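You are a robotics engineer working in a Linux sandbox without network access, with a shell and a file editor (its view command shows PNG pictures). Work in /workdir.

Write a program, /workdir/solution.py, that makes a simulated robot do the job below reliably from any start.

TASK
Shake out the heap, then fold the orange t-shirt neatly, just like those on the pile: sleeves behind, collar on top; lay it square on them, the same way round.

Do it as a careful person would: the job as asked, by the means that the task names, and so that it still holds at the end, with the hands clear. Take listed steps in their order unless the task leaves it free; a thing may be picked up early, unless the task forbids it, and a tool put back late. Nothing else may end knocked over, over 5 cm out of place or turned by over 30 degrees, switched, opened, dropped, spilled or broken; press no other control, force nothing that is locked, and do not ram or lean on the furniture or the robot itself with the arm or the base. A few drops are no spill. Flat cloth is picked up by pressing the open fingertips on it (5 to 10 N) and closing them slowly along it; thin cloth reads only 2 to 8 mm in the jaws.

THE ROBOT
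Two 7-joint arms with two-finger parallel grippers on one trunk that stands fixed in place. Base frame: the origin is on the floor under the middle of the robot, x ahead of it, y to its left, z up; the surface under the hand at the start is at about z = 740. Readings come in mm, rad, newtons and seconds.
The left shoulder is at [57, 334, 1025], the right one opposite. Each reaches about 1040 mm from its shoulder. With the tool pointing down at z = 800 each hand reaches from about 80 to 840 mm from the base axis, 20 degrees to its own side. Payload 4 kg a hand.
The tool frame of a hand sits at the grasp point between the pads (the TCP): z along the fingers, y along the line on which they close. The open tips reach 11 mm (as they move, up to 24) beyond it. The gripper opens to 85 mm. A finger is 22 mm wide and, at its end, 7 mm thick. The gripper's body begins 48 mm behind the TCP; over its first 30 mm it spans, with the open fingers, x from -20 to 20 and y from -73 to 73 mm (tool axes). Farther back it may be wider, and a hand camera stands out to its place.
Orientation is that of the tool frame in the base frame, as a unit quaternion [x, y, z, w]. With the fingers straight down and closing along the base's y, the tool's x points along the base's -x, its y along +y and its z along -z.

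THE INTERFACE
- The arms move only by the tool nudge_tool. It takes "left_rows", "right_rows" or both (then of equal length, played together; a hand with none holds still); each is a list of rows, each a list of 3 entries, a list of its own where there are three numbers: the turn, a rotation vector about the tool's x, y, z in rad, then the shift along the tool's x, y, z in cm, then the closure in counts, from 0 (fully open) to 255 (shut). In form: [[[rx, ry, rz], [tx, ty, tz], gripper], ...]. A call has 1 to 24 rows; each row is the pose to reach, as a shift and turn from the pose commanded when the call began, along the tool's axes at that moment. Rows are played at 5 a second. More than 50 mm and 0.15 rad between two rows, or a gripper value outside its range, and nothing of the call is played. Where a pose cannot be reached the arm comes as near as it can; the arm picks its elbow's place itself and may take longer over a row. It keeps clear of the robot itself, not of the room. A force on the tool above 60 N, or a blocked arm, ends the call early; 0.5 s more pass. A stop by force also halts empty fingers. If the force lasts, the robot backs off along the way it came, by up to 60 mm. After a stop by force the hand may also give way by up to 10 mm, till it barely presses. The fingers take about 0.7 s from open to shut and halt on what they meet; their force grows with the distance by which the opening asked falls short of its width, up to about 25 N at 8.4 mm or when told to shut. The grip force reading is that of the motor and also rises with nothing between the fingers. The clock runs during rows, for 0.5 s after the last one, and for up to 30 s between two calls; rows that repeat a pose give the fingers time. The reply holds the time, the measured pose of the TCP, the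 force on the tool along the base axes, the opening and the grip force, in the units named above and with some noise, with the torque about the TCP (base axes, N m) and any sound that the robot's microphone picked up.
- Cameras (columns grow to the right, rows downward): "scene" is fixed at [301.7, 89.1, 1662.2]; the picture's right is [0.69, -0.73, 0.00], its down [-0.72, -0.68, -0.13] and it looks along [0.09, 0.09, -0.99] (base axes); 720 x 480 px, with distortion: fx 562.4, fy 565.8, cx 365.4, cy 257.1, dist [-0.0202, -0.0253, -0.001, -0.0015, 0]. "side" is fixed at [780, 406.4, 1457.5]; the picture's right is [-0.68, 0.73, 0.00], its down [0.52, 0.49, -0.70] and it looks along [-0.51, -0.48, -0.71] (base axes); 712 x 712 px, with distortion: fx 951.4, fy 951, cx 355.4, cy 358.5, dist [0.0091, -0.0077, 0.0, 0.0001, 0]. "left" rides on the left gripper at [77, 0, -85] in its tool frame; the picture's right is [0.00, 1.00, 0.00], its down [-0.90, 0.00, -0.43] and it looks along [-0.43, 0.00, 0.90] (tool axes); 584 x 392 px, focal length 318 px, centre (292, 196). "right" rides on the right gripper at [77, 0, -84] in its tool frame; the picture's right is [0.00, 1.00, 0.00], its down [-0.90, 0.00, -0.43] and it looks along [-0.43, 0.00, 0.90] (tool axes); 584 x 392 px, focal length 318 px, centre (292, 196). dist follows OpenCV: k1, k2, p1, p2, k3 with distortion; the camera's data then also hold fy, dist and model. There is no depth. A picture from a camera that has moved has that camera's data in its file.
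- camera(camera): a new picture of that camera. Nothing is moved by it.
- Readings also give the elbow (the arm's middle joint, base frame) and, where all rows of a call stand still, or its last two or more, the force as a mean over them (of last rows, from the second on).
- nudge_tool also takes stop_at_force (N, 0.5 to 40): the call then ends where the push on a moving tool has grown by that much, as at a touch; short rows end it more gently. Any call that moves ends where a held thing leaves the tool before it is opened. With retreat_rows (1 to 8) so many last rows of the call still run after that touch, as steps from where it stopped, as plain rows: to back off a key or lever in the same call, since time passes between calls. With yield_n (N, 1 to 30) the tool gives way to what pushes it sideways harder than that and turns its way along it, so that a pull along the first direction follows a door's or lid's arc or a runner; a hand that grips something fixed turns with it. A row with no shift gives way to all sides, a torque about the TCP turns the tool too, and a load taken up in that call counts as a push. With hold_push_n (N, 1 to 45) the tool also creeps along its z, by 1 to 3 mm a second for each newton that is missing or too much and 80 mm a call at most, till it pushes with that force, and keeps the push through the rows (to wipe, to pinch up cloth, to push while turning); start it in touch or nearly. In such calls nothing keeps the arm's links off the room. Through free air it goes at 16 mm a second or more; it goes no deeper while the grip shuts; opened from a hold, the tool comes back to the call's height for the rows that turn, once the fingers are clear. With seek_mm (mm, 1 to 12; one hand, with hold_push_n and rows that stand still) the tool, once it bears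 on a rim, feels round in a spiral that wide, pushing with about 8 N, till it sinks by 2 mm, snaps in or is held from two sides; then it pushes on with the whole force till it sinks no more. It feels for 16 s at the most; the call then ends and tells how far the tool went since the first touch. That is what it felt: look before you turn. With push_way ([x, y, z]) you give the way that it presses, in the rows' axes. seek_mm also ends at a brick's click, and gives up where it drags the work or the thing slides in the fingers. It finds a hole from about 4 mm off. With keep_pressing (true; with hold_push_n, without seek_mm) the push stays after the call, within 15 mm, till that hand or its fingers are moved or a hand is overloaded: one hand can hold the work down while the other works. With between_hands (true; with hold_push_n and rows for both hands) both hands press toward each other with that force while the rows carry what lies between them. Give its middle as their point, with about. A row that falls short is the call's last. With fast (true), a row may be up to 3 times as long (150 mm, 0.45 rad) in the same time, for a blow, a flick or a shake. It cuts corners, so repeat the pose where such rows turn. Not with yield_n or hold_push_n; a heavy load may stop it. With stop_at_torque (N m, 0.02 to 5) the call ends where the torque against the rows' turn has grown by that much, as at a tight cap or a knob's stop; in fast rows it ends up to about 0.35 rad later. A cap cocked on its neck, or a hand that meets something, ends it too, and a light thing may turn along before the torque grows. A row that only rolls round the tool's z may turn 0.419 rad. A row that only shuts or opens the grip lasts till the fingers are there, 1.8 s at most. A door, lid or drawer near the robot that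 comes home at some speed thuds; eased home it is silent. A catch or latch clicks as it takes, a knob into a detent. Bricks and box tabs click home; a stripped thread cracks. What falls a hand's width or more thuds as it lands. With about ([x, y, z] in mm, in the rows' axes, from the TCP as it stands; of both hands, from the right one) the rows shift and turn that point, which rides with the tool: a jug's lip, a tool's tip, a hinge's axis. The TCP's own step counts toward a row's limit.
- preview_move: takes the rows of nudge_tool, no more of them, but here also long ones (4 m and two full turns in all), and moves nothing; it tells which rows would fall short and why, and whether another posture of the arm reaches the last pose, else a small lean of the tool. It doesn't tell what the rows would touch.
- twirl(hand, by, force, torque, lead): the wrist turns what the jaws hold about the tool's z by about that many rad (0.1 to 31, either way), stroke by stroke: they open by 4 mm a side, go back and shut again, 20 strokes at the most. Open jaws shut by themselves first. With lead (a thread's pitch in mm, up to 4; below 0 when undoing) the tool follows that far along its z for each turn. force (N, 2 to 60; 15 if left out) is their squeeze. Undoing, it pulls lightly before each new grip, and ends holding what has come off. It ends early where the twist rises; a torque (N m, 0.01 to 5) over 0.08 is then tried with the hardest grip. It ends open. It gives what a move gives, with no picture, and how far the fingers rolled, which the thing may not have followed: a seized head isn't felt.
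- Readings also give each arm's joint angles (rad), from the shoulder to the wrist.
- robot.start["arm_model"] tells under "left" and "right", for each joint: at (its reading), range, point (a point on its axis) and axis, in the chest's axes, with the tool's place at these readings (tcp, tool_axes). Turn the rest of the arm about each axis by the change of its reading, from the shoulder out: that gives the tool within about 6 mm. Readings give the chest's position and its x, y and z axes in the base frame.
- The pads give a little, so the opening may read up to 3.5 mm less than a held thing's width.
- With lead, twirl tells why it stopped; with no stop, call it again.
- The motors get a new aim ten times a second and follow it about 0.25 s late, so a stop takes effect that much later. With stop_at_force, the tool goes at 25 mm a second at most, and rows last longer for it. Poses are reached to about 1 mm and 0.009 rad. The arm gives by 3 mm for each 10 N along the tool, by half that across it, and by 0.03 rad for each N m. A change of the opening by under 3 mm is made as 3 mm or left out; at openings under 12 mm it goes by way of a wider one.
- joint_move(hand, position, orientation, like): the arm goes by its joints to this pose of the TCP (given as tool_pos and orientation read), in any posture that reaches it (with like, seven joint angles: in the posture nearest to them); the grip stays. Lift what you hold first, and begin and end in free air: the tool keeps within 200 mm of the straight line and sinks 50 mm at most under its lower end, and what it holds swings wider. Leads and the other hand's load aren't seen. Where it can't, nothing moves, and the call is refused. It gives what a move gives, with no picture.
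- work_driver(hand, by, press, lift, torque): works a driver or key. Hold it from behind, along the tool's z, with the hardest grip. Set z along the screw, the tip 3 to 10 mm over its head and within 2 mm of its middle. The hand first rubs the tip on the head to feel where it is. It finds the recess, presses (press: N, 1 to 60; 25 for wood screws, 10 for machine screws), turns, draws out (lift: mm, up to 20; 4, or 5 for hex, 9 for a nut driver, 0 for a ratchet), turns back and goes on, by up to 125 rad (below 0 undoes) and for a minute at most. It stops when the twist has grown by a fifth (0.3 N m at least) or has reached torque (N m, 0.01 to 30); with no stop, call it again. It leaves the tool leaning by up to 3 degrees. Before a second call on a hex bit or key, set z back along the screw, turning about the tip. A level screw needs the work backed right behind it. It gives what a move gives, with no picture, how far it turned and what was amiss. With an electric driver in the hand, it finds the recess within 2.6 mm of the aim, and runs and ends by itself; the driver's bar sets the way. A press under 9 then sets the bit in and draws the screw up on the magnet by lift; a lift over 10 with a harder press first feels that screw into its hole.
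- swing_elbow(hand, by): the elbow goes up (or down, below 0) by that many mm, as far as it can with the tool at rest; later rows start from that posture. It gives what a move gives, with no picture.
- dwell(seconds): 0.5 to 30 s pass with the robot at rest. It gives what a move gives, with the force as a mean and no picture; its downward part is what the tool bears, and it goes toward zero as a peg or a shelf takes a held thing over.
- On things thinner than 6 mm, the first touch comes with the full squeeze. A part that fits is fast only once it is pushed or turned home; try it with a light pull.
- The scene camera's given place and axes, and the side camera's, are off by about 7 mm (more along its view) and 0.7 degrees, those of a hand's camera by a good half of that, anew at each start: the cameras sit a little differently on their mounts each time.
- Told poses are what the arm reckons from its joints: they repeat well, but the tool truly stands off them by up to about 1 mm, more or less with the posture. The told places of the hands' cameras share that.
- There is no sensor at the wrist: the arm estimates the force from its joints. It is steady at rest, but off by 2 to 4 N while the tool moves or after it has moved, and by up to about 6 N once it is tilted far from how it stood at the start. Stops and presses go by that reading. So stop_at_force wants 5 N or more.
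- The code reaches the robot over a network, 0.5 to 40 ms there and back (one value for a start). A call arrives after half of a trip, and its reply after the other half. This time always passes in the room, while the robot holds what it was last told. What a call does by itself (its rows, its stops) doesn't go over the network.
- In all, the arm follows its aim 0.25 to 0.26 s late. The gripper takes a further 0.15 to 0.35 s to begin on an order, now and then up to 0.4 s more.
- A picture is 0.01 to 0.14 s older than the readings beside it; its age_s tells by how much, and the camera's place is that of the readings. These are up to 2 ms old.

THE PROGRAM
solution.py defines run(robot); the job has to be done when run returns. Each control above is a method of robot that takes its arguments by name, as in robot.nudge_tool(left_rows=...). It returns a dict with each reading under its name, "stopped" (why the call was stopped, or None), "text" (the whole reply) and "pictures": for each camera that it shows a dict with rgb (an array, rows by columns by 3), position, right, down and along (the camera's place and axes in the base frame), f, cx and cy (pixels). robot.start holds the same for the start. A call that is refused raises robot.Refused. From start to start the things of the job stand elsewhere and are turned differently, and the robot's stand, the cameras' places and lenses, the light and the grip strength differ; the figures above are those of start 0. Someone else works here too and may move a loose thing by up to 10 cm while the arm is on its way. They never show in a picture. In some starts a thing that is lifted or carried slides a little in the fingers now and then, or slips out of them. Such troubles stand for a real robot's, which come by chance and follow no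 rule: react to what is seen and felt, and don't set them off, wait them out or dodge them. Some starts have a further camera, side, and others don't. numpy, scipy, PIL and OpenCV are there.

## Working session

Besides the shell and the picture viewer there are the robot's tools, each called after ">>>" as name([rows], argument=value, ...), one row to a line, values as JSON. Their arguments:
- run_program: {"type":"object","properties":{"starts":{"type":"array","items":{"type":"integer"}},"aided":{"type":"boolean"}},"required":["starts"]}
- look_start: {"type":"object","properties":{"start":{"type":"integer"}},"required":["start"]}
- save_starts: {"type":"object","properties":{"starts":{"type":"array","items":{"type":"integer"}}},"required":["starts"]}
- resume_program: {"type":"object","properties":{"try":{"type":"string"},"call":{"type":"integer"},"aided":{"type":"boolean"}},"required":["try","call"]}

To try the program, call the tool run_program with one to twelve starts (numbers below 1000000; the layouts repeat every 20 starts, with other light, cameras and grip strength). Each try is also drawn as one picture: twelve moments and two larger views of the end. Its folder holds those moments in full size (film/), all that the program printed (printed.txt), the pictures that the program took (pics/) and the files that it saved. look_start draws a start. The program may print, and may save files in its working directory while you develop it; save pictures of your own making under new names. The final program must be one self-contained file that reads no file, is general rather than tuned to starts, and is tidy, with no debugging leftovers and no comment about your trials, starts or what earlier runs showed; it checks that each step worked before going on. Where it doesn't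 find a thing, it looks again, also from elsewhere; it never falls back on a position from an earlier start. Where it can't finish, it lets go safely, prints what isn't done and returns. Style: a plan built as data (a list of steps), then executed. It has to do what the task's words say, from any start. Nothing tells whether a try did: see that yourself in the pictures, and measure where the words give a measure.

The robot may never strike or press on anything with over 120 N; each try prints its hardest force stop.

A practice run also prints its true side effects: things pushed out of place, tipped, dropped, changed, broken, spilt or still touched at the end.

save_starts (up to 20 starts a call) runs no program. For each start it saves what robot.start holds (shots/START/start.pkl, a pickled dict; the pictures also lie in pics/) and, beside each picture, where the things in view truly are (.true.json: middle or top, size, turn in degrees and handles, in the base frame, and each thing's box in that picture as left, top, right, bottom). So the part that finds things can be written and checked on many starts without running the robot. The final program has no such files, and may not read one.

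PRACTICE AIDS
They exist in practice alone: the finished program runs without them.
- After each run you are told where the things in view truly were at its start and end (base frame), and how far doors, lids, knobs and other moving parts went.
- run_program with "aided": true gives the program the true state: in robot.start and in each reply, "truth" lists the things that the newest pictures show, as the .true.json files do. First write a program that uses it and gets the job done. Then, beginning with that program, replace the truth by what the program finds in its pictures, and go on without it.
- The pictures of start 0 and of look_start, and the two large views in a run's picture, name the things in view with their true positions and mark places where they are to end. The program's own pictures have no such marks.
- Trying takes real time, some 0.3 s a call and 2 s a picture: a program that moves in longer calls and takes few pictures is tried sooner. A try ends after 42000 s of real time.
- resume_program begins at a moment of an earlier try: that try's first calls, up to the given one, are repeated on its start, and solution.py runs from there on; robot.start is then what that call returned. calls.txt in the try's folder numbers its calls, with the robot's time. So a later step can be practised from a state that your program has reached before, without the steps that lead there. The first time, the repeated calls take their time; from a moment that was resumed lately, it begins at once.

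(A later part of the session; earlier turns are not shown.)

View /workdir/view/a.png

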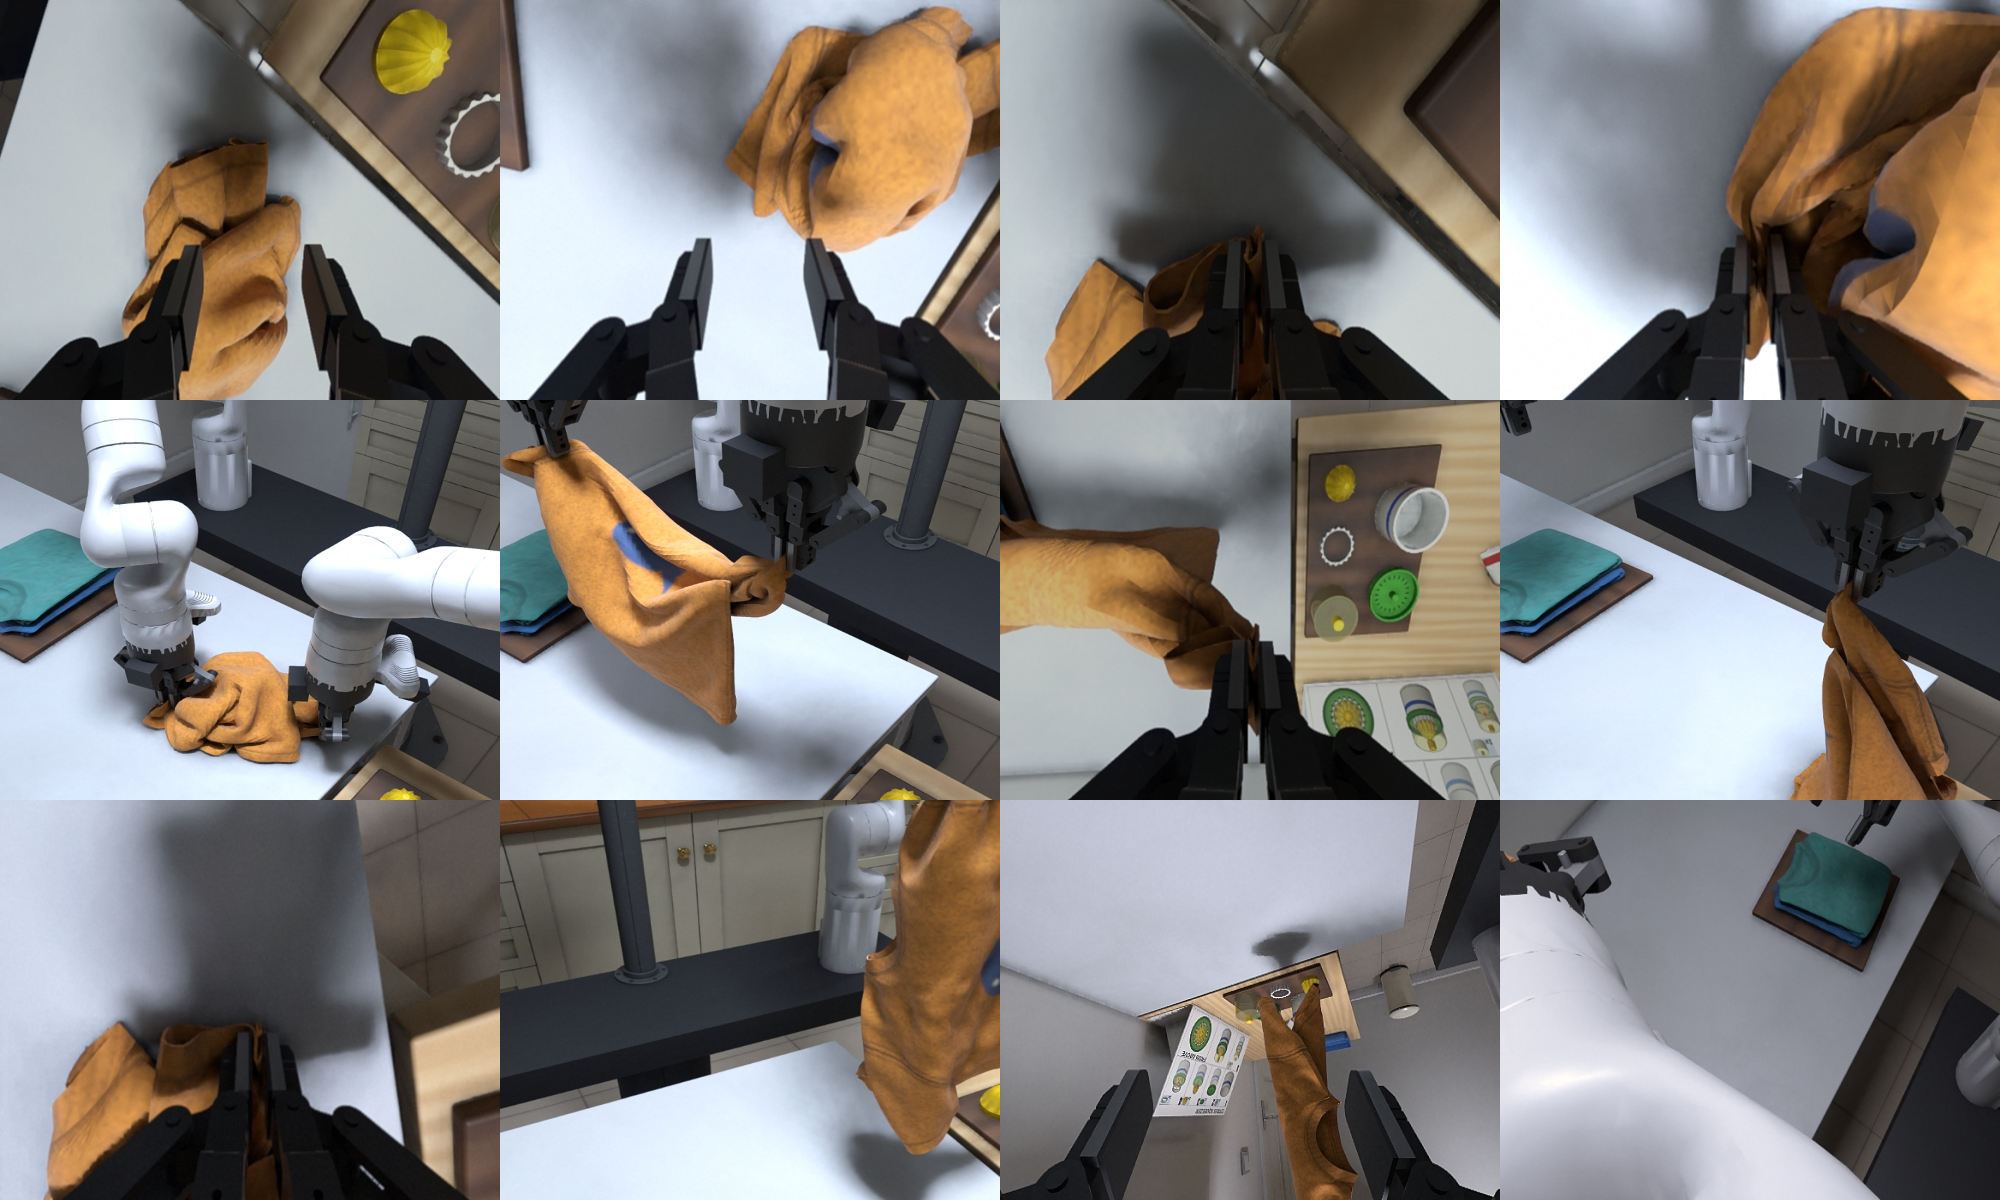

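```bash
cd /workdir; cat > dev/lib1.py <<'EOF'
import time, pickle
import numpy as np, cv2
from scipy.spatial.transform import Rotation as Rot
HANDS=('left','right')
SH={'left':np.array([57.,334,1025]),'right':np.array([57.,-334,1025])}
rad=np.radians; deg=np.degrees
def unit(v):
    v=np.asarray(v,float); return v/np.linalg.norm(v)
def vec(a): return np.array([np.cos(a),np.sin(a)])
def ang(v): return float(np.arctan2(v[1],v[0]))
def wrap(a): return (a+np.pi)%(2*np.pi)-np.pi
def rot_of(q):
    return Rot.from_rotvec([q[5],-q[4],0]).as_matrix()@Rot.from_euler('z',q[3]).as_matrix()@np.diag([1.,-1,-1])
def reach_ok(h,p,lean,margin=18):
    t=np.hypot(*lean); z=np.r_[np.sinc(t/np.pi)*np.asarray(lean),-np.cos(t)]
    w=np.asarray(p[:3])-309.4*z-SH[h]; d=np.linalg.norm(w)
    if d>735-margin or d<260: return False
    a=np.arccos((314.3**2+d*d-420.8**2)/(2*314.3*d)); e=w/d; up=unit(np.array([0,0,1.])-e*e[2])
    return (e*np.cos(a)-up*np.sin(a))@z>np.cos(rad(108))
def auto_lean(h,p,along=None,least=0.0):
    d=unit(np.asarray(p[:2])-SH[h][:2]) if along is None else along
    for t in np.arange(least,1.75,0.02):
        if reach_ok(h,p,d*t): return d*t
    return None
def bearing(h,p): return ang(np.asarray(p[:2])-SH[h][:2])
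def near(a,ref): return ref+wrap(a-ref)
def ext(w):
    s=(w/2-5)/57.15; return 24.3-57.15*(1-np.sqrt(1-s*s))
def cnt(w): return int(round(np.clip(255*(1-w/85.),0,255)))
class Bot:
    """q = x,y,z,yaw of camera side,lean x,lean y,width"""
    def __init__(s,robot,yaw0=None):
        s.r=robot; s.last=robot.start; s.q={}; s.t=time.time()
        for h in HANDS:
            p,R=s.pose(h); j7=s.last[h+'_joint angles'][6]
            s.q[h]=np.r_[s.read(h,bearing(h,p)+(-j7 if h=='left' else j7)),s.last[h+'_width'] if s.last[h+'_width']>14 else 0]
    def pose(s,h): return np.array(s.last[h+'_tool_pos'],float), Rot.from_quat(s.last[h+'_orientation']).as_matrix()
    def read(s,h,ref):
        p,R=s.pose(h); z=R[:,2]; t=np.arccos(np.clip(-z[2],-1,1)); lean=z[:2]/max(np.hypot(*z[:2]),1e-9)*t
        x=Rot.from_rotvec([-lean[1],lean[0],0]).apply(R[:,0])
        return np.r_[p,near(ang(x),ref),lean]
    def keep(s,rep):
        if 'left_tool_pos' in rep: s.last=rep
        return rep
    def at(s,h,p,yaw=None,w=None,lean=None,least=0.0):
        q=s.q[h].copy(); q[:3]=p
        if yaw is not None: q[3]=yaw
        if w is not None: q[6]=w
        if lean is None: lean=auto_lean(h,p,least=least)
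        if lean is None: print('   unreachable',h,np.round(p)); lean=unit(np.asarray(p[:2])-SH[h][:2])*1.3
        q[4:6]=lean
        return q
    def rows(s,h,qs):
        p0,R0=s.pose(h)
        return [[Rot.from_matrix(R0.T@rot_of(q)).as_rotvec().tolist(),(R0.T@(q[:3]-p0)/10).tolist(),cnt(q[6])] for q in qs]
    def play(s,paths,**kw):
        n=max(len(p) for p in paths.values())
        for i in range(0,n,24):
            part={h:(list(p)+[p[-1]]*(n-len(p)))[i:i+24] for h,p in paths.items()}
            rep=s.keep(s.r.nudge_tool(**{h+'_rows':s.rows(h,p) for h,p in part.items()},**kw))
            for h,p in part.items():
                s.q[h]=np.r_[s.read(h,p[-1][3]),p[-1][6]]
                e=np.linalg.norm(s.q[h][:3]-p[-1][:3])
                if e>6 or abs(s.q[h][3]-p[-1][3])>0.08: print('   short',h,round(e),np.round(s.q[h]-p[-1],2),s.last[h+'_joint angles'])
            if rep['stopped']:
                print('   stopped',rep['stopped']); break
        return rep
    def route(s,ways,step=44,turn=0.13,start=None):
        """ways: hand -> list of q (same length)"""
        prev={h:(start or s.q)[h] for h in ways}; out={h:[] for h in ways}
        for k in range(len(next(iter(ways.values())))):
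            n=1
            for h in ways:
                d=ways[h][k]-prev[h]
                n=max(n,int(np.ceil(max(np.linalg.norm(d[:3])/step,np.hypot(abs(d[3])+0.3*np.hypot(*d[4:6]),np.hypot(*d[4:6]))/turn))))
            for h in ways:
                out[h]+=[prev[h]+(ways[h][k]-prev[h])*j/n for j in range(1,n+1)]; prev[h]=ways[h][k]
        return out
    def go(s,step=44,fast=False,opts={},**ways):
        ways={h:(v if isinstance(v,list) else [v]) for h,v in ways.items()}
        if fast: return s.play(s.route(ways,step*3,0.39),fast=True,**opts)
        return s.play(s.route(ways,step),**opts)
    def cam(s,c):
        rep=s.r.camera(camera=c); s.keep(rep); return rep['pictures'][c],rep
    def show(s,tag=''):
        l=s.last; t=time.time(); d=t-s.t; s.t=t
        print(f'[{d:3.0f}]',tag,'t',l['time_s'],*[f"{h[0]} p{np.round(l[h+'_tool_pos']).astype(int)} F{l[h+'_ft_force']} w{l[h+'_width']} g{l[h+'_grasp_force']}" for h in HANDS])
    def pinch_pose(s,h,P,yaw,w,gap):
        """tips' lowest corner gap mm over the table; tilt about the closing axis"""
        P=np.r_[P[:2],760.]; d=vec(yaw)
        lean=auto_lean(h,P,along=d*np.sign(d@(P[:2]-SH[h][:2])))
        if lean is None: lean=d*0.8
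        t=lean@d; e=ext(w)
        return np.r_[P[:2]-d*(e*np.sin(t)),740+gap+e*np.cos(t)+10*abs(np.sin(t)),yaw,lean,w]
    def pinch(s,w0=45,n=5,press=2.0,**pts):
        """pts: hand -> (P,yaw)"""
        up={h:s.pinch_pose(h,P,y,w0,110) for h,(P,y) in pts.items()}
        s.go(fast=True,**up)
        ways={h:[s.pinch_pose(h,P,y,w0,14)] for h,(P,y) in pts.items()}
        paths=s.route(ways)
        for h,(P,y) in pts.items():
            paths[h]+=[s.pinch_pose(h,P,y,w0,3),s.pinch_pose(h,P,y,w0,1.5-press)]
        s.play(paths); s.show('pressed')
        paths={}
        for h,(P,y) in pts.items():
            paths[h]=[]
            for i,w in enumerate(np.linspace(w0,0,n+1)[1:]):
                q=s.pinch_pose(h,P,y,w,1.5-press); q[2]+=0.15*(i%2); paths[h].append(q)
            paths[h]+=[paths[h][-1]+np.r_[0,0,0.3*k,0,0,0,0] for k in (1,2)]
        s.play(paths); s.show('pinched')
    def look(s,h,P,z=1130,yaw=None):
        b=bearing(h,P) if yaw is None else yaw
        p=np.r_[np.asarray(P[:2])+vec(b)*25,z]
        for back in range(0,400,20):
            pp=p-np.r_[vec(b)*back,0]; t=0.44+np.arctan2(back,z+110-740)
            if reach_ok(h,pp,vec(b)*t): break
        s.go(fast=True,**{h:np.r_[pp,b,vec(b)*t,85]})
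        return snap(s,h)
def shirt(rep):
    t=rep.get('truth')
    if isinstance(t,dict): t=t.get('things',t)
    for k in t or []:
        if 'orange' in k['name']: return k
def snap(b,*cams):
    k=None
    for c in cams:
        p,rep=b.cam(c); k=shirt(rep) or k
    if k: print('   truth',np.array(k['own_corners'],int).tolist(),'neck',k['neck'],'open',k['lies_open'],'top',k['top_z'])
    return k
TAB={0:(3,247,205),2:(7,428,290),3:(-1,356,257),4:(0,298,358),7:(-1,216,-195),9:(3,342,-242),10:(-6,380,121),11:(-5,281,245),12:(0,224,524),13:(0,296,148),14:(-6,370,-253),19:(-4,459,250)}
HEAP={0:(448,87),2:(651,142),3:(605,123),4:(501,236),7:(392,-386),9:(525,-381),10:(572,-113),11:(407,59),12:(395,395),13:(469,25),14:(570,-464),19:(614,86)}
def which(k): return min(HEAP,key=lambda i:np.hypot(*(np.array(HEAP[i])-k['centre'][:2])))
def table(i):
    a,x,y=TAB[i]; v=vec(rad(a)); u=np.array([v[1],-v[0]])
    return lambda U,V,z=None: (np.array([x,y])+u*U+v*V) if z is None else np.r_[np.array([x,y])+u*U+v*V,z]
def park(b,h,w=85):
    sg=1 if h=='left' else -1
    return np.r_[380,sg*420,1120,0,0,0,w]
EOF
cat > dev/e3.py <<'EOF'
# start: hand, point, closing rows, w0, drag from, drag to, front down?
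V={0:('left','A',5,45,(330,480),(120,20)),
   13:('right','B',5,45,(100,470),(330,20)),
   11:('left','A',1,45,(330,480),(120,20)),
   4:('left','B',3,45,(330,480),(150,20)),
   12:('left','N',5,60,(220,450),(220,20)),
   7:('right','N',3,45,(220,450),(220,20)),
   9:('right','A',8,30,(300,470),(150,20)),
   3:('left','A',3,60,(220,-60),(220,480)),
   10:('right','B',2,60,(260,-60),(260,480)),
   14:('right','T',3,45,(250,450),(200,20)),
   2:('left','A',5,45,(-10,250),(460,200)),
   19:('right','B',5,45,(470,250),(10,200))}
def run(robot):
    b=Bot(robot); print('wall',time.time()); print(b.q)
    k=shirt(robot.start); i=which(k); T=table(i); h,pt,n,w0,f,e=V[i]; o='left' if h=='right' else 'right'; print(i,V[i])
    c=np.array(k['centre'][:2])
    P=np.array({'A':k['own_corners'][2],'B':k['own_corners'][3],'N':k['neck'],'T':k['centre']}[pt][:2])
    if pt=='N': P=P+unit(c-P)*10
    b.go(fast=True,left=park(b,'left'),right=park(b,'right')); b.show('parked')
    r=robot.preview_move(**{h+'_rows':[[[0,0,0],[0,0,-30],0],[[0,0,0],[60,0,0],0]]}); print(r['text'], list(r))
    yaw=ang(c-P) if pt!='T' else 0
    if abs(wrap(yaw-bearing(h,P)))>np.pi/2: yaw+=np.pi
    yaw=near(yaw,bearing(h,P))
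    if pt=='T':
        b.go(fast=True,**{h:b.at(h,np.r_[P,920],yaw,w0)}); b.go(**{h:b.at(h,np.r_[P,835])}); b.go(**{h:b.at(h,np.r_[P,834],w=0)})
    else: b.pinch(w0=w0,n=n,**{h:(P,yaw)})
    H=T(220,150,1320)
    b.go(**{h:[b.at(h,np.r_[P*0.7+H[:2]*0.3,950]),b.at(h,H)]}); b.show('lifted')
    q=b.q[h]; dx=np.r_[T(0,1)-T(0,0),0,0,0,0,0]*45; dz=np.r_[0,0,-25,0,0,0,0]
    b.play({h:[q+dx,q+dx,q-dx+dz,q-dx+dz]*2+[q,q]},fast=True); b.show('shaken')
    sg=1 if o=='left' else -1
    cp=np.r_[330,sg*380,1080] if i not in (7,9,14,12) else (np.r_[400,150,1080] if i!=12 else np.r_[400,-200,1080])
    d=unit(H[:2]-cp[:2]); b.go(fast=True,**{o:np.r_[cp,ang(d),d*1.6,85]}); b.show('cam')
    k=snap(b,'side','scene',o)
    b.go(fast=True,**{o:park(b,o)})
    C=np.array(k['own_corners']); N=np.array(k['neck'])
    # normal of the hanging sheet
    nrm=np.cross(C[0]-C[2],C[1]-C[3]); nrm=unit(nrm[:2]); dd=unit(T(*e)-T(*f))
    turn=wrap(ang(dd)-ang(nrm))
    if abs(turn)>np.pi/2: turn=wrap(turn+np.pi)
    print('normal',deg(ang(nrm)),'yaw',deg(b.q[h][3]),'turn',deg(turn))
    y=b.q[h][3]+turn
    z0=740+(b.q[h][2]-C[:,2].min())+35
    b.go(**{h:b.at(h,T(*f,z0),y)}); b.show('over'); snap(b,'side','scene')
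    a=T(*f,z0); z=T(*e,790)
    ws=[b.at(h,np.r_[a[:2]+(z[:2]-a[:2])*s,a[2]+(z[2]-a[2])*sz]) for s,sz in [(0.05,0.1),(0.3,0.4),(0.6,0.72),(0.85,0.95),(1,1)]]
    b.go(**{h:ws}); b.show('laid')
    q=b.q[h].copy(); q[6]=60; q[2]+=1
    b.go(**{h:[q,q+np.r_[0,0,2,0,0,0,0],q+np.r_[0,0,4,0,0,0,0],q+np.r_[dd*20,100,0,0,0,0]]}); b.show('let go')
    b.look(h,T(220,250)); b.show('end')
    print('wall',time.time())
EOF
cat dev/lib1.py dev/e3.py > solution.py; python3 -c "import solution"
```

```text
(no output)
```

>>> run_program(starts=[0,13,11,4,12,7,9,3,10,14,2,19], aided=true)

```text
start 0: the program ran to its end; ended at 36 s after 19 calls; force stops 0; side effects: none; picture: runs/004_start0/film.png
truly, at the start (base frame, mm): small orange t-shirt middle [448.0, 87.0, 772.0], its own corners (two of the hem, then the upper outer ends) [[527.0, 85.0, 741.0], [454.0, 83.0, 741.0], [408.0, 190.0, 741.0], [496.0, 6.0, 741.0]], the middle of its top edge [366.0, 118.0, 745.0], 20% lying open; squeezer cover middle [641.0, 326.0, 785.0], turned -87.0 degrees; pip ring middle [538.0, 324.0, 759.0], turned -87.0 degrees; squeezer cone middle [451.0, 319.0, 773.0], turned -87.0 degrees; squeezer beaker middle [490.0, 425.0, 787.0], turned -87.0 degrees; squeezer board middle [553.0, 381.0, 746.0], turned -87.0 degrees; squeezer strainer middle [615.0, 438.0, 765.0], turned -87.0 degrees; folded teal t-shirt middle [461.0, -328.0, 783.0], turned -82.0 degrees; folded blue t-shirt middle [472.0, -320.0, 762.0], turned -85.0 degrees; linen board middle [465.0, -322.0, 746.0], turned -84.0 degrees; citrus squeezer leaflet middle [890.0, 505.0, 873.0], turned -87.0 degrees
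truly, at the end (base frame, mm): small orange t-shirt middle [478.0, -21.0, 751.0], its own corners (two of the hem, then the upper outer ends) [[682.0, -69.0, 742.0], [461.0, 13.0, 741.0], [269.0, 95.0, 748.0], [662.0, -111.0, 752.0]], the middle of its top edge [490.0, 71.0, 742.0], 44% lying open; folded teal t-shirt middle [461.0, -328.0, 783.0], turned -82.0 degrees; folded blue t-shirt middle [472.0, -320.0, 762.0], turned -85.0 degrees; linen board middle [465.0, -322.0, 746.0], turned -84.0 degrees
wall 1798978059.8015802
{'left': array([ 529.9       ,  320.7       , 1016.7       ,   -3.13959265,
          0.        ,    0.        ,   85.1       ]), 'right': array([ 4.47300000e+02, -1.06100000e+02,  1.10570000e+03,  3.14359265e+00,
       -1.99999733e-03, -1.99999733e-06,  8.51000000e+01])}
0 ('left', 'A', 5, 45, (330, 480), (120, 20))
[  6] parked t 3.1 l p[ 379  420 1120] F[1.8, -0.5, 0.4] w85.1 g0.1 r p[ 379 -420 1120] F[-1.4, 0.4, 0.0] w85.1 g0.0
left hand would fall short: row 1, 2 (row 1: joint 6 at its end (1 is at the shoulder); short by 141.0 mm and 0.0 rad; no clear posture reaches the last pose from here) ['stopped', 'text', 'left hand would fall short', 'truth', 'pictures']
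[ 24] pressed t 6.0 l p[408 189 764] F[1.3, 0.6, 8.6] w45.5 g1.1 r p[ 379 -421 1121] F[-1.2, 0.2, 0.7] w85.1 g0.0
[183] pinched t 13.3 l p[408 189 766] F[-1.5, -1.7, 15.0] w7.7 g4.0 r p[ 379 -421 1121] F[-1.3, 0.3, 0.5] w85.1 g0.0
   short left 7 [ 3.79 -1.25 -5.9   0.   -0.01  0.    0.  ] [0.517, 0.358, -0.546, 0.618, 0.267, 1.874, 0.319]
[ 83] lifted t 16.8 l p[ 412   -8 1314] F[1.0, 1.4, 0.2] w4.4 g25.0 r p[ 379 -420 1121] F[-1.0, -0.3, -0.3] w85.1 g0.0
[ 62] shaken t 20.6 l p[ 412   -8 1315] F[1.2, -2.0, -0.1] w4.4 g24.9 r p[ 379 -420 1121] F[-0.8, -0.4, -0.7] w85.1 g0.1
[ 50] cam t 23.6 l p[ 412   -8 1314] F[2.6, 0.5, -0.3] w4.4 g24.6 r p[ 329 -380 1080] F[-4.3, -1.8, 2.2] w85.1 g0.1
   truth [[453, 7, 842], [410, 34, 996], [416, -10, 1297], [427, -55, 864]] neck [500.0, 11.0, 1100.0] open 0.1 top 1312.0
normal 3.816388247838487 yaw -68.66979988965984 turn -25.354116724416254
[ 86] over t 28.7 l p[ 743  -99 1249] F[-0.7, -0.6, 1.6] w4.0 g24.8 r p[ 381 -420 1120] F[0.1, -0.7, -0.7] w85.1 g0.1
   truth [[845, -113, 787], [800, -71, 936], [756, -105, 1237], [817, -158, 813]] neck [859.0, -101.0, 1058.0] open 0.1 top 1253.0
[ 68] laid t 33.0 l p[274  85 788] F[1.0, -0.8, 2.0] w4.0 g24.4 r p[ 382 -420 1120] F[0.1, -1.1, -0.1] w85.1 g0.1
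[ 19] let go t 34.7 l p[256  93 890] F[0.2, 1.8, 1.4] w60.5 g0.2 r p[ 382 -420 1120] F[-1.0, -0.3, -0.6] w85.1 g0.2
   truth [[682, -69, 742], [461, 13, 741], [269, 95, 748], [662, -111, 752]] neck [490.0, 71.0, 742.0] open 0.44 top 777.0
[  3] end t 36.2 l p[ 529  -19 1128] F[1.2, -0.8, 1.5] w84.7 g0.0 r p[ 382 -420 1120] F[-0.1, -0.2, 0.0] w85.1 g0.0
wall 1798978643.2356718

start 13: the program ran to its end; ended at 36 s after 19 calls; force stops 0; side effects: none; picture: runs/004_start13/film.png
truly, at the start (base frame, mm): small orange t-shirt middle [469.0, 25.0, 772.0], its own corners (two of the hem, then the upper outer ends) [[545.0, 49.0, 741.0], [477.0, 23.0, 741.0], [397.0, 108.0, 741.0], [542.0, -36.0, 741.0]], the middle of its top edge [382.0, 26.0, 745.0], 20% lying open; squeezer cone middle [506.0, 251.0, 773.0], turned -90.0 degrees; pip ring middle [593.0, 252.0, 759.0], turned -90.0 degrees; squeezer beaker middle [550.0, 356.0, 787.0], turned -90.0 degrees; folded teal t-shirt middle [476.0, -476.0, 783.0], turned -82.0 degrees; folded blue t-shirt middle [488.0, -466.0, 762.0], turned -85.0 degrees; squeezer cover middle [696.0, 249.0, 785.0], turned -90.0 degrees; squeezer board middle [611.0, 308.0, 746.0], turned -90.0 degrees; linen board middle [481.0, -471.0, 746.0], turned -83.0 degrees; squeezer strainer middle [675.0, 362.0, 765.0], turned -90.0 degrees
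truly, at the end (base frame, mm): small orange t-shirt middle [439.0, -109.0, 754.0], its own corners (two of the hem, then the upper outer ends) [[533.0, -166.0, 742.0], [586.0, 14.0, 742.0], [602.0, -32.0, 748.0], [316.0, -189.0, 778.0]], the middle of its top edge [474.0, -199.0, 742.0], 38% lying open; squeezer beaker middle [550.0, 356.0, 787.0], turned -90.0 degrees; squeezer cone middle [506.0, 251.0, 773.0], turned -90.0 degrees
wall 1798978058.9332135
{'left': array([ 4.40500000e+02,  1.31300000e+02,  1.04470000e+03, -3.14559265e+00,
       -3.99998267e-06, -1.99999133e-03,  8.51000000e+01]), 'right': array([ 5.06900000e+02, -1.97000000e+02,  1.01930000e+03,  3.14159265e+00,
        1.99999867e-03,  1.99999867e-03,  8.51000000e+01])}
13 ('right', 'B', 5, 45, (100, 470), (330, 20))
[  6] parked t 2.9 l p[ 379  421 1120] F[1.7, 0.5, 0.3] w85.1 g0.1 r p[ 380 -420 1120] F[-0.5, 0.5, 1.1] w85.1 g0.0
right hand would fall short: row 1, 2 (row 1: joint 6 at its end (1 is at the shoulder); short by 141.0 mm and 0.0 rad; no clear posture reaches the last pose from here) ['stopped', 'text', 'right hand would fall short', 'truth', 'pictures']
[ 30] pressed t 7.3 l p[ 379  420 1120] F[0.5, 0.7, 1.3] w85.1 g0.0 r p[543 -34 765] F[-0.4, 0.4, 7.7] w45.5 g0.9
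[104] pinched t 10.4 l p[ 379  420 1120] F[0.5, 0.6, 1.5] w85.1 g0.0 r p[544 -34 768] F[-0.9, 1.4, 14.2] w5.2 g14.5
   short right 10 [ 3.7   5.   -8.4   0.   -0.02 -0.01  0.  ] [0.642, 0.286, 0.101, 0.679, -0.044, 1.876, -1.269]
[ 96] lifted t 14.6 l p[ 379  420 1120] F[0.4, 1.5, 1.2] w85.1 g0.0 r p[ 450  -67 1312] F[-2.4, -1.0, 0.6] w4.4 g24.9
[ 97] shaken t 19.3 l p[ 379  420 1120] F[0.2, 1.5, 0.6] w85.1 g0.0 r p[ 449  -67 1312] F[-1.9, -1.2, 2.1] w4.4 g24.1
[ 58] cam t 22.3 l p[ 330  379 1081] F[-0.1, -3.7, -1.7] w85.1 g0.0 r p[ 449  -67 1312] F[-3.1, -0.3, 1.1] w4.4 g25.0
   truth [[417, -103, 1031], [458, 1, 873], [456, -48, 903], [454, -64, 1294]] neck [387.0, -94.0, 1107.0] open 0.12 top 1306.0
normal -46.99714391545024 yaw -40.094911932870126 turn 74.06922415344299
[133] over t 28.9 l p[ 380  420 1119] F[0.6, 0.8, 0.9] w85.1 g0.1 r p[ 767   47 1213] F[-1.7, -1.8, 2.0] w4.1 g24.8
   truth [[781, -9, 937], [782, 107, 768], [770, 58, 788], [780, 54, 1201]] neck [754.0, -17.0, 995.0] open 0.12 top 1217.0
[ 76] laid t 33.3 l p[ 380  420 1119] F[0.9, 0.3, 1.0] w85.1 g0.0 r p[ 315 -183  792] F[-1.3, 0.3, 0.6] w4.1 g24.9
[ 16] let go t 35.0 l p[ 380  420 1119] F[0.5, 0.4, 1.2] w85.1 g0.0 r p[ 298 -191  892] F[-0.8, 0.7, 2.2] w59.9 g0.1
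   truth [[533, -166, 742], [586, 14, 742], [602, -32, 748], [316, -189, 778]] neck [474.0, -199.0, 742.0] open 0.38 top 786.0
[  5] end t 36.5 l p[ 380  420 1119] F[0.3, 1.0, 1.3] w85.1 g0.0 r p[ 569  -59 1127] F[-1.8, -1.1, 1.0] w85.1 g0.1
wall 1798978679.8899705

start 11: the program ran to its end; ended at 31 s after 19 calls; force stops 0; side effects: none; picture: runs/004_start11/film.png
truly, at the start (base frame, mm): small orange t-shirt middle [407.0, 59.0, 772.0], its own corners (two of the hem, then the upper outer ends) [[486.0, 58.0, 741.0], [414.0, 55.0, 741.0], [365.0, 161.0, 741.0], [457.0, -22.0, 741.0]], the middle of its top edge [325.0, 88.0, 745.0], 20% lying open; squeezer cone middle [499.0, 331.0, 773.0], turned -95.0 degrees; squeezer beaker middle [554.0, 431.0, 787.0], turned -95.0 degrees; pip ring middle [586.0, 323.0, 759.0], turned -95.0 degrees; squeezer board middle [609.0, 377.0, 746.0], turned -95.0 degrees; squeezer cover middle [688.0, 309.0, 785.0], turned -95.0 degrees; squeezer strainer middle [679.0, 424.0, 765.0], turned -95.0 degrees; folded teal t-shirt middle [384.0, -392.0, 783.0], turned -109.0 degrees; folded blue t-shirt middle [393.0, -393.0, 762.0], turned -112.0 degrees
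truly, at the end (base frame, mm): small orange t-shirt middle [477.0, -9.0, 751.0], its own corners (two of the hem, then the upper outer ends) [[697.0, -42.0, 744.0], [439.0, 4.0, 745.0], [281.0, 136.0, 751.0], [644.0, -116.0, 748.0]], the middle of its top edge [489.0, 79.0, 742.0], 43% lying open; folded teal t-shirt middle [384.0, -392.0, 783.0], turned -109.0 degrees; folded blue t-shirt middle [393.0, -393.0, 762.0], turned -112.0 degrees; linen board middle [390.0, -389.0, 746.0], turned -110.0 degrees
wall 1798978034.5110831
{'left': array([ 487.4       ,  324.4       , 1013.1       ,   -3.14159265,
          0.        ,    0.        ,   85.2       ]), 'right': array([ 4.49000000e+02, -9.96000000e+01,  1.08520000e+03,  3.14159265e+00,
        0.00000000e+00, -1.99999933e-03,  8.52000000e+01])}
11 ('left', 'A', 1, 45, (330, 480), (120, 20))
[  5] parked t 3.4 l p[ 380  420 1120] F[0.8, 1.2, -2.2] w85.2 g0.1 r p[ 379 -420 1120] F[0.4, -1.3, 0.5] w85.2 g0.0
left hand would fall short: row 1, 2 (row 1: joint 6 at its end (1 is at the shoulder); short by 141.0 mm and 0.0 rad; no clear posture reaches the last pose from here) ['stopped', 'text', 'left hand would fall short', 'truth', 'pictures']
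[ 20] pressed t 6.3 l p[365 160 764] F[0.3, 0.3, 6.2] w45.2 g0.8 r p[ 380 -420 1120] F[0.5, -1.0, 0.4] w85.2 g0.1
[ 49] pinched t 7.9 l p[366 160 766] F[-0.5, -0.7, 12.8] w4.4 g30.2 r p[ 380 -420 1120] F[0.3, -1.0, 0.5] w85.2 g0.0
[ 85] lifted t 11.2 l p[ 410   13 1315] F[-0.4, 1.7, -0.8] w4.0 g30.3 r p[ 380 -420 1120] F[0.6, -0.9, 0.0] w85.2 g0.1
[ 60] shaken t 14.9 l p[ 410   12 1315] F[0.4, 2.1, -2.0] w4.0 g30.2 r p[ 380 -420 1120] F[0.4, -1.1, -0.1] w85.2 g0.2
[ 55] cam t 18.0 l p[ 410   12 1315] F[0.2, 1.1, -1.1] w4.0 g29.2 r p[ 330 -380 1080] F[-3.5, 0.6, -1.4] w85.2 g0.1
   truth [[456, 33, 840], [405, 47, 993], [415, 10, 1297], [416, -38, 865]] neck [502.0, 2.0, 1099.0] open 0.1 top 1313.0
normal -0.30300436065868863 yaw -67.67023964490282 turn -29.23472411591907
[ 87] over t 23.3 l p[ 731 -126 1251] F[-0.4, 1.8, -2.9] w4.0 g29.4 r p[ 380 -420 1120] F[0.9, -0.5, -0.9] w85.2 g0.1
   truth [[847, -135, 792], [775, -105, 934], [743, -131, 1240], [803, -193, 816]] neck [849.0, -154.0, 1061.0] open 0.1 top 1256.0
[ 88] laid t 27.6 l p[290 121 789] F[0.3, 0.4, 0.9] w4.0 g29.5 r p[ 380 -420 1120] F[0.9, -0.5, -1.1] w85.2 g0.1
[ 27] let go t 29.5 l p[273 130 890] F[0.7, 1.6, -0.1] w60.4 g0.0 r p[ 380 -420 1120] F[1.2, -0.7, -1.0] w85.2 g0.0
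   truth [[697, -42, 744], [439, 4, 745], [281, 136, 751], [644, -116, 748]] neck [489.0, 79.0, 742.0] open 0.43 top 779.0
[  4] end t 31.0 l p[ 532  -11 1128] F[0.6, 1.0, 0.8] w85.2 g0.2 r p[ 380 -420 1120] F[1.3, -1.2, -0.8] w85.2 g0.1
wall 1798978512.9579117

start 4: the program ran to its end; ended at 35 s after 19 calls; force stops 0; side effects: none; picture: runs/004_start4/film.png
truly, at the start (base frame, mm): small orange t-shirt middle [501.0, 236.0, 772.0], its own corners (two of the hem, then the upper outer ends) [[580.0, 227.0, 741.0], [507.0, 231.0, 741.0], [468.0, 341.0, 741.0], [543.0, 151.0, 741.0]], the middle of its top edge [422.0, 271.0, 745.0], 21% lying open; squeezer cone middle [507.0, 463.0, 773.0], turned -90.0 degrees; squeezer beaker middle [553.0, 566.0, 787.0], turned -90.0 degrees; pip ring middle [594.0, 462.0, 759.0], turned -90.0 degrees; squeezer board middle [613.0, 518.0, 746.0], turned -90.0 degrees; squeezer cover middle [697.0, 457.0, 785.0], turned -90.0 degrees; squeezer strainer middle [678.0, 570.0, 765.0], turned -90.0 degrees; folded teal t-shirt middle [492.0, -274.0, 783.0], turned -105.0 degrees; folded blue t-shirt middle [502.0, -274.0, 762.0], turned -108.0 degrees; linen board middle [498.0, -271.0, 746.0], turned -106.0 degrees
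truly, at the end (base frame, mm): small orange t-shirt middle [450.0, 153.0, 757.0], its own corners (two of the hem, then the upper outer ends) [[476.0, 70.0, 742.0], [646.0, 139.0, 742.0], [623.0, 73.0, 741.0], [306.0, 205.0, 782.0]], the middle of its top edge [421.0, 96.0, 742.0], 37% lying open; folded teal t-shirt middle [492.0, -274.0, 783.0], turned -105.0 degrees; folded blue t-shirt middle [502.0, -274.0, 762.0], turned -108.0 degrees; linen board middle [498.0, -271.0, 746.0], turned -106.0 degrees
wall 1798978034.463784
{'left': array([ 438.9       ,  481.9       , 1045.4       ,    3.14359265,
          0.        ,    0.        ,   85.2       ]), 'right': array([ 375.3       ,  -19.4       , 1070.2       ,    3.14359265,
          0.        ,    0.        ,   85.2       ])}
4 ('left', 'B', 3, 45, (330, 480), (150, 20))
[  5] parked t 3.3 l p[ 380  421 1120] F[1.1, -0.6, 0.4] w85.2 g0.0 r p[ 380 -420 1120] F[1.4, 2.9, -0.9] w85.2 g0.1
left hand would fall short: row 1, 2 (row 1: joint 6 at its end (1 is at the shoulder); short by 146.0 mm and 0.0 rad; no clear posture reaches the last pose from here) ['stopped', 'text', 'left hand would fall short', 'truth', 'pictures']
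[ 50] pressed t 8.2 l p[544 151 765] F[2.6, 1.9, 8.9] w45.6 g1.9 r p[ 379 -420 1120] F[1.8, 0.2, -0.5] w85.2 g0.0
[ 97] pinched t 10.9 l p[546 151 768] F[2.3, 1.6, 14.9] w4.8 g45.0 r p[ 379 -420 1120] F[1.9, 0.4, -0.6] w85.2 g0.0
   short left 9 [ 0.7  -1.1  -8.5   0.   -0.01 -0.    0.  ] [-0.194, 0.426, -1.468, 0.775, 0.677, 1.97, 0.281]
[ 92] lifted t 15.0 l p[ 449  137 1312] F[1.7, -0.4, -0.9] w4.3 g45.1 r p[ 380 -420 1120] F[1.7, 0.2, -0.4] w85.2 g0.1
[ 79] shaken t 18.5 l p[ 448  137 1311] F[1.0, -0.9, -1.1] w4.3 g45.0 r p[ 380 -420 1120] F[1.0, 1.1, -0.6] w85.2 g0.2
[ 61] cam t 21.7 l p[ 448  137 1311] F[1.3, 0.3, 0.2] w4.3 g44.9 r p[ 330 -380 1080] F[0.3, 1.1, 2.6] w85.2 g0.0
   truth [[394, 118, 1029], [489, 201, 871], [447, 144, 898], [454, 133, 1293]] neck [374.0, 163.0, 1106.0] open 0.12 top 1306.0
normal -83.37879809645459 yaw -63.97392815371138 turn 62.00817582711143
[123] over t 27.5 l p[ 779   29 1215] F[2.7, -1.5, -2.0] w4.3 g44.8 r p[ 381 -419 1119] F[0.5, 1.3, -1.2] w85.2 g0.1
   truth [[756, -32, 934], [833, 66, 769], [809, 7, 791], [793, 24, 1202]] neck [721.0, -4.0, 994.0] open 0.11 top 1220.0
[ 82] laid t 31.9 l p[316 206 791] F[2.5, -0.7, 0.7] w4.3 g45.8 r p[ 381 -419 1119] F[0.3, 1.2, -1.5] w85.2 g0.1
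[ 20] let go t 33.6 l p[298 213 892] F[2.1, -0.4, -0.7] w60.7 g0.1 r p[ 381 -419 1119] F[-0.2, 2.2, -1.6] w85.2 g0.0
   truth [[476, 70, 742], [646, 139, 742], [623, 73, 741], [306, 205, 782]] neck [421.0, 96.0, 742.0] open 0.37 top 798.0
[  8] end t 35.1 l p[ 572  129 1128] F[0.7, -0.1, -0.7] w85.2 g0.1 r p[ 381 -419 1119] F[-0.6, 1.9, -1.1] w85.2 g0.1
wall 1798978651.250947

start 12: the program crashed; ended at 32 s after 17 calls; force stops 0; side effects: small tee is still touched; picture: runs/004_start12/film.png
truly, at the start (base frame, mm): small orange t-shirt middle [395.0, 395.0, 772.0], its own corners (two of the hem, then the upper outer ends) [[474.0, 387.0, 741.0], [401.0, 390.0, 741.0], [361.0, 499.0, 741.0], [437.0, 310.0, 741.0]], the middle of its top edge [315.0, 430.0, 745.0], 21% lying open; folded teal t-shirt middle [421.0, -41.0, 783.0], turned -80.0 degrees; folded blue t-shirt middle [432.0, -29.0, 762.0], turned -83.0 degrees; linen board middle [425.0, -36.0, 746.0], turned -81.0 degrees; squeezer cone middle [433.0, 629.0, 773.0], turned -90.0 degrees; pip ring middle [520.0, 628.0, 759.0], turned -90.0 degrees; squeezer beaker middle [479.0, 732.0, 787.0], turned -90.0 degrees; squeezer cover middle [623.0, 623.0, 785.0], turned -90.0 degrees; squeezer board middle [539.0, 684.0, 746.0], turned -90.0 degrees; squeezer strainer middle [604.0, 737.0, 765.0], turned -90.0 degrees
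truly, at the end (base frame, mm): small orange t-shirt middle [424.0, 335.0, 763.0], its own corners (two of the hem, then the upper outer ends) [[677.0, 365.0, 742.0], [446.0, 376.0, 742.0], [324.0, 302.0, 741.0], [447.0, 326.0, 741.0]], the middle of its top edge [299.0, 290.0, 786.0], 32% lying open; squeezer cone middle [433.0, 629.0, 773.0], turned -90.0 degrees; folded blue t-shirt middle [432.0, -29.0, 762.0], turned -83.0 degrees; linen board middle [425.0, -36.0, 746.0], turned -81.0 degrees; folded teal t-shirt middle [421.0, -41.0, 783.0], turned -80.0 degrees; pip ring middle [520.0, 628.0, 759.0], turned -90.0 degrees
.2 g0.0 r p[ 380 -420 1120] F[0.4, -1.0, -1.1] w85.2 g0.1
left hand would fall short: row 1, 2 (row 1: joint 6 at its end (1 is at the shoulder); short by 146.0 mm and 0.0 rad; no clear posture reaches the last pose from here) ['stopped', 'text', 'left hand would fall short', 'truth', 'pictures']
[ 24] pressed t 6.7 l p[325 425 761] F[-4.0, -0.2, 13.7] w61.9 g3.9 r p[ 380 -419 1120] F[1.5, -0.7, -1.8] w85.2 g0.1
[140] pinched t 10.2 l p[324 426 767] F[-1.5, -1.0, 19.2] w9.6 g29.3 r p[ 380 -419 1119] F[0.7, -0.7, -2.2] w85.2 g0.0
   short left 9 [ 5.   -2.8  -7.5   0.01 -0.01  0.01  0.  ] [-1.477, 0.188, -1.943, 1.056, 0.293, 1.888, 0.086]
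[110] lifted t 13.6 l p[ 379  301 1312] F[-0.8, -0.4, -1.5] w9.1 g27.8 r p[ 380 -419 1120] F[0.7, -1.7, -1.0] w85.2 g0.1
[167] shaken t 19.5 l p[ 379  301 1312] F[-1.7, -0.3, 0.1] w9.1 g27.8 r p[ 380 -419 1120] F[-1.1, -2.0, -1.3] w85.2 g0.0
[ 88] cam t 23.0 l p[ 379  301 1312] F[-0.8, -0.2, -0.7] w9.1 g27.9 r p[ 400 -200 1079] F[1.8, -2.3, 0.9] w85.2 g0.0
   truth [[486, 234, 969], [458, 341, 1115], [390, 328, 1223], [413, 334, 1116]] neck [370.0, 306.0, 1291.0] open 0.1 top 1325.0
normal -80.6213140241486 yaw -23.75349989773745 turn 80.62131402414863
[113] over t 28.8 l p[ 675  306 1119] F[-0.4, 1.1, 0.7] w8.9 g27.2 r p[ 380 -420 1120] F[0.1, 0.1, -0.3] w85.2 g0.1
   truth [[785, 361, 762], [658, 378, 902], [650, 304, 1025], [654, 334, 909]] neck [669.0, 294.0, 1100.0] open 0.11 top 1126.0
   short left 58 [56.04 -2.2  13.84 -0.   -1.33  0.21  0.  ] [-2.222, -0.682, -1.845, 2.529, -1.23, 0.742, 0.375]
Traceback (most recent call last):
  File "solution.py", line 186, in run
    b.go(**{h:ws}); b.show('laid')
    ~~~~^^^^^^^^^^
  File "solution.py", line 82, in go
    return s.play(s.route(ways,step),**opts)
           ~~~~~~^^^^^^^^^^^^^^^^^^^^^^^^^^^
  File "solution.py", line 60, in play
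    rep=s.keep(s.r.nudge_tool(**{h+'_rows':s.rows(h,p) for h,p in part.items()},**kw))
               ~~~~~~~~~~~~~~^^^^^^^^^^^^^^^^^^^^^^^^^^^^^^^^^^^^^^^^^^^^^^^^^^^^^^^^
Refused: row 1 steps farther than a row can; nothing moved

start 7: the program crashed; ended at 31 s after 17 calls; force stops 0; side effects: small tee is still touched; picture: runs/004_start7/film.png
truly, at the start (base frame, mm): small orange t-shirt middle [392.0, -386.0, 772.0], its own corners (two of the hem, then the upper outer ends) [[465.0, -417.0, 741.0], [397.0, -393.0, 741.0], [391.0, -276.0, 741.0], [407.0, -480.0, 741.0]], the middle of its top edge [327.0, -329.0, 745.0], 21% lying open; squeezer cone middle [428.0, -94.0, 773.0], turned -91.0 degrees; squeezer beaker middle [475.0, 9.0, 787.0], turned -91.0 degrees; pip ring middle [515.0, -96.0, 759.0], turned -91.0 degrees; squeezer cover middle [618.0, -103.0, 785.0], turned -91.0 degrees; squeezer board middle [534.0, -41.0, 746.0], turned -91.0 degrees; squeezer strainer middle [600.0, 11.0, 765.0], turned -91.0 degrees; folded teal t-shirt middle [361.0, -743.0, 783.0], turned -90.0 degrees; folded blue t-shirt middle [371.0, -740.0, 762.0], turned -93.0 degrees; linen board middle [366.0, -739.0, 746.0], turned -91.0 degrees
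truly, at the end (base frame, mm): small orange t-shirt middle [419.0, -396.0, 762.0], its own corners (two of the hem, then the upper outer ends) [[671.0, -372.0, 742.0], [463.0, -351.0, 741.0], [341.0, -411.0, 743.0], [451.0, -412.0, 741.0]], the middle of its top edge [283.0, -427.0, 774.0], 33% lying open; folded blue t-shirt middle [371.0, -740.0, 762.0], turned -93.0 degrees; folded teal t-shirt middle [361.0, -743.0, 783.0], turned -90.0 degrees; linen board middle [366.0, -739.0, 746.0], turned -91.0 degrees; squeezer cone middle [428.0, -94.0, 773.0], turned -91.0 degrees; pip ring middle [515.0, -96.0, 759.0], turned -91.0 degrees
20] F[-2.7, -0.3, 1.4] w85.2 g0.1
right hand would fall short: row 1, 2 (row 1: joint 6 at its end (1 is at the shoulder); short by 146.0 mm and 0.0 rad; no clear posture reaches the last pose from here) ['stopped', 'text', 'right hand would fall short', 'truth', 'pictures']
[ 59] pressed t 7.4 l p[ 380  420 1120] F[-0.4, -0.3, -1.3] w85.2 g0.1 r p[ 335 -336  766] F[-1.2, 1.1, 12.7] w45.6 g2.3
[127] pinched t 10.5 l p[ 379  420 1120] F[-1.2, -0.1, -0.7] w85.2 g0.0 r p[ 336 -337  768] F[-3.3, -1.3, 22.6] w8.4 g22.6
   short right 9 [ 1.56 -2.42 -8.8   0.   -0.    0.01  0.  ] [-0.915, -0.08, -0.499, 1.087, -0.091, 1.854, -0.339]
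[114] lifted t 14.0 l p[ 380  420 1120] F[-0.8, 0.0, -0.3] w85.2 g0.0 r p[ 364 -420 1311] F[-0.5, -0.8, 0.9] w7.1 g18.6
[ 86] shaken t 16.9 l p[ 380  420 1120] F[-0.5, 1.1, -0.5] w85.2 g0.1 r p[ 364 -420 1311] F[-1.2, 2.2, -0.6] w7.1 g18.8
[102] cam t 20.5 l p[ 399  149 1081] F[-1.0, -0.6, -2.9] w85.2 g0.1 r p[ 364 -420 1312] F[-0.5, 0.5, -0.7] w7.1 g19.1
   truth [[460, -503, 964], [432, -399, 1105], [396, -401, 1208], [384, -413, 1095]] neck [359.0, -411.0, 1280.0] open 0.09 top 1320.0
normal -79.02228573030938 yaw -41.261033655455236 turn 78.02228573030938
[141] over t 27.2 l p[ 380  421 1119] F[-1.6, 1.2, -0.3] w85.2 g0.1 r p[ 662 -423 1122] F[-2.6, 1.4, 1.4] w6.8 g17.2
   truth [[787, -369, 763], [659, -366, 899], [646, -404, 1010], [660, -416, 896]] neck [652.0, -431.0, 1091.0] open 0.1 top 1124.0
   short right 58 [55.78 -2.2  14.22  0.   -1.24  0.58  0.  ] [-0.995, 0.51, -0.843, 2.527, 1.201, 0.419, -0.271]
Traceback (most recent call last):
  File "solution.py", line 186, in run
    b.go(**{h:ws}); b.show('laid')
    ~~~~^^^^^^^^^^
  File "solution.py", line 82, in go
    return s.play(s.route(ways,step),**opts)
           ~~~~~~^^^^^^^^^^^^^^^^^^^^^^^^^^^
  File "solution.py", line 60, in play
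    rep=s.keep(s.r.nudge_tool(**{h+'_rows':s.rows(h,p) for h,p in part.items()},**kw))
               ~~~~~~~~~~~~~~^^^^^^^^^^^^^^^^^^^^^^^^^^^^^^^^^^^^^^^^^^^^^^^^^^^^^^^^
Refused: row 1 steps farther than a row can; nothing moved

start 9: the program ran to its end; ended at 35 s after 19 calls; force stops 0; side effects: none; picture: runs/004_start9/film.png
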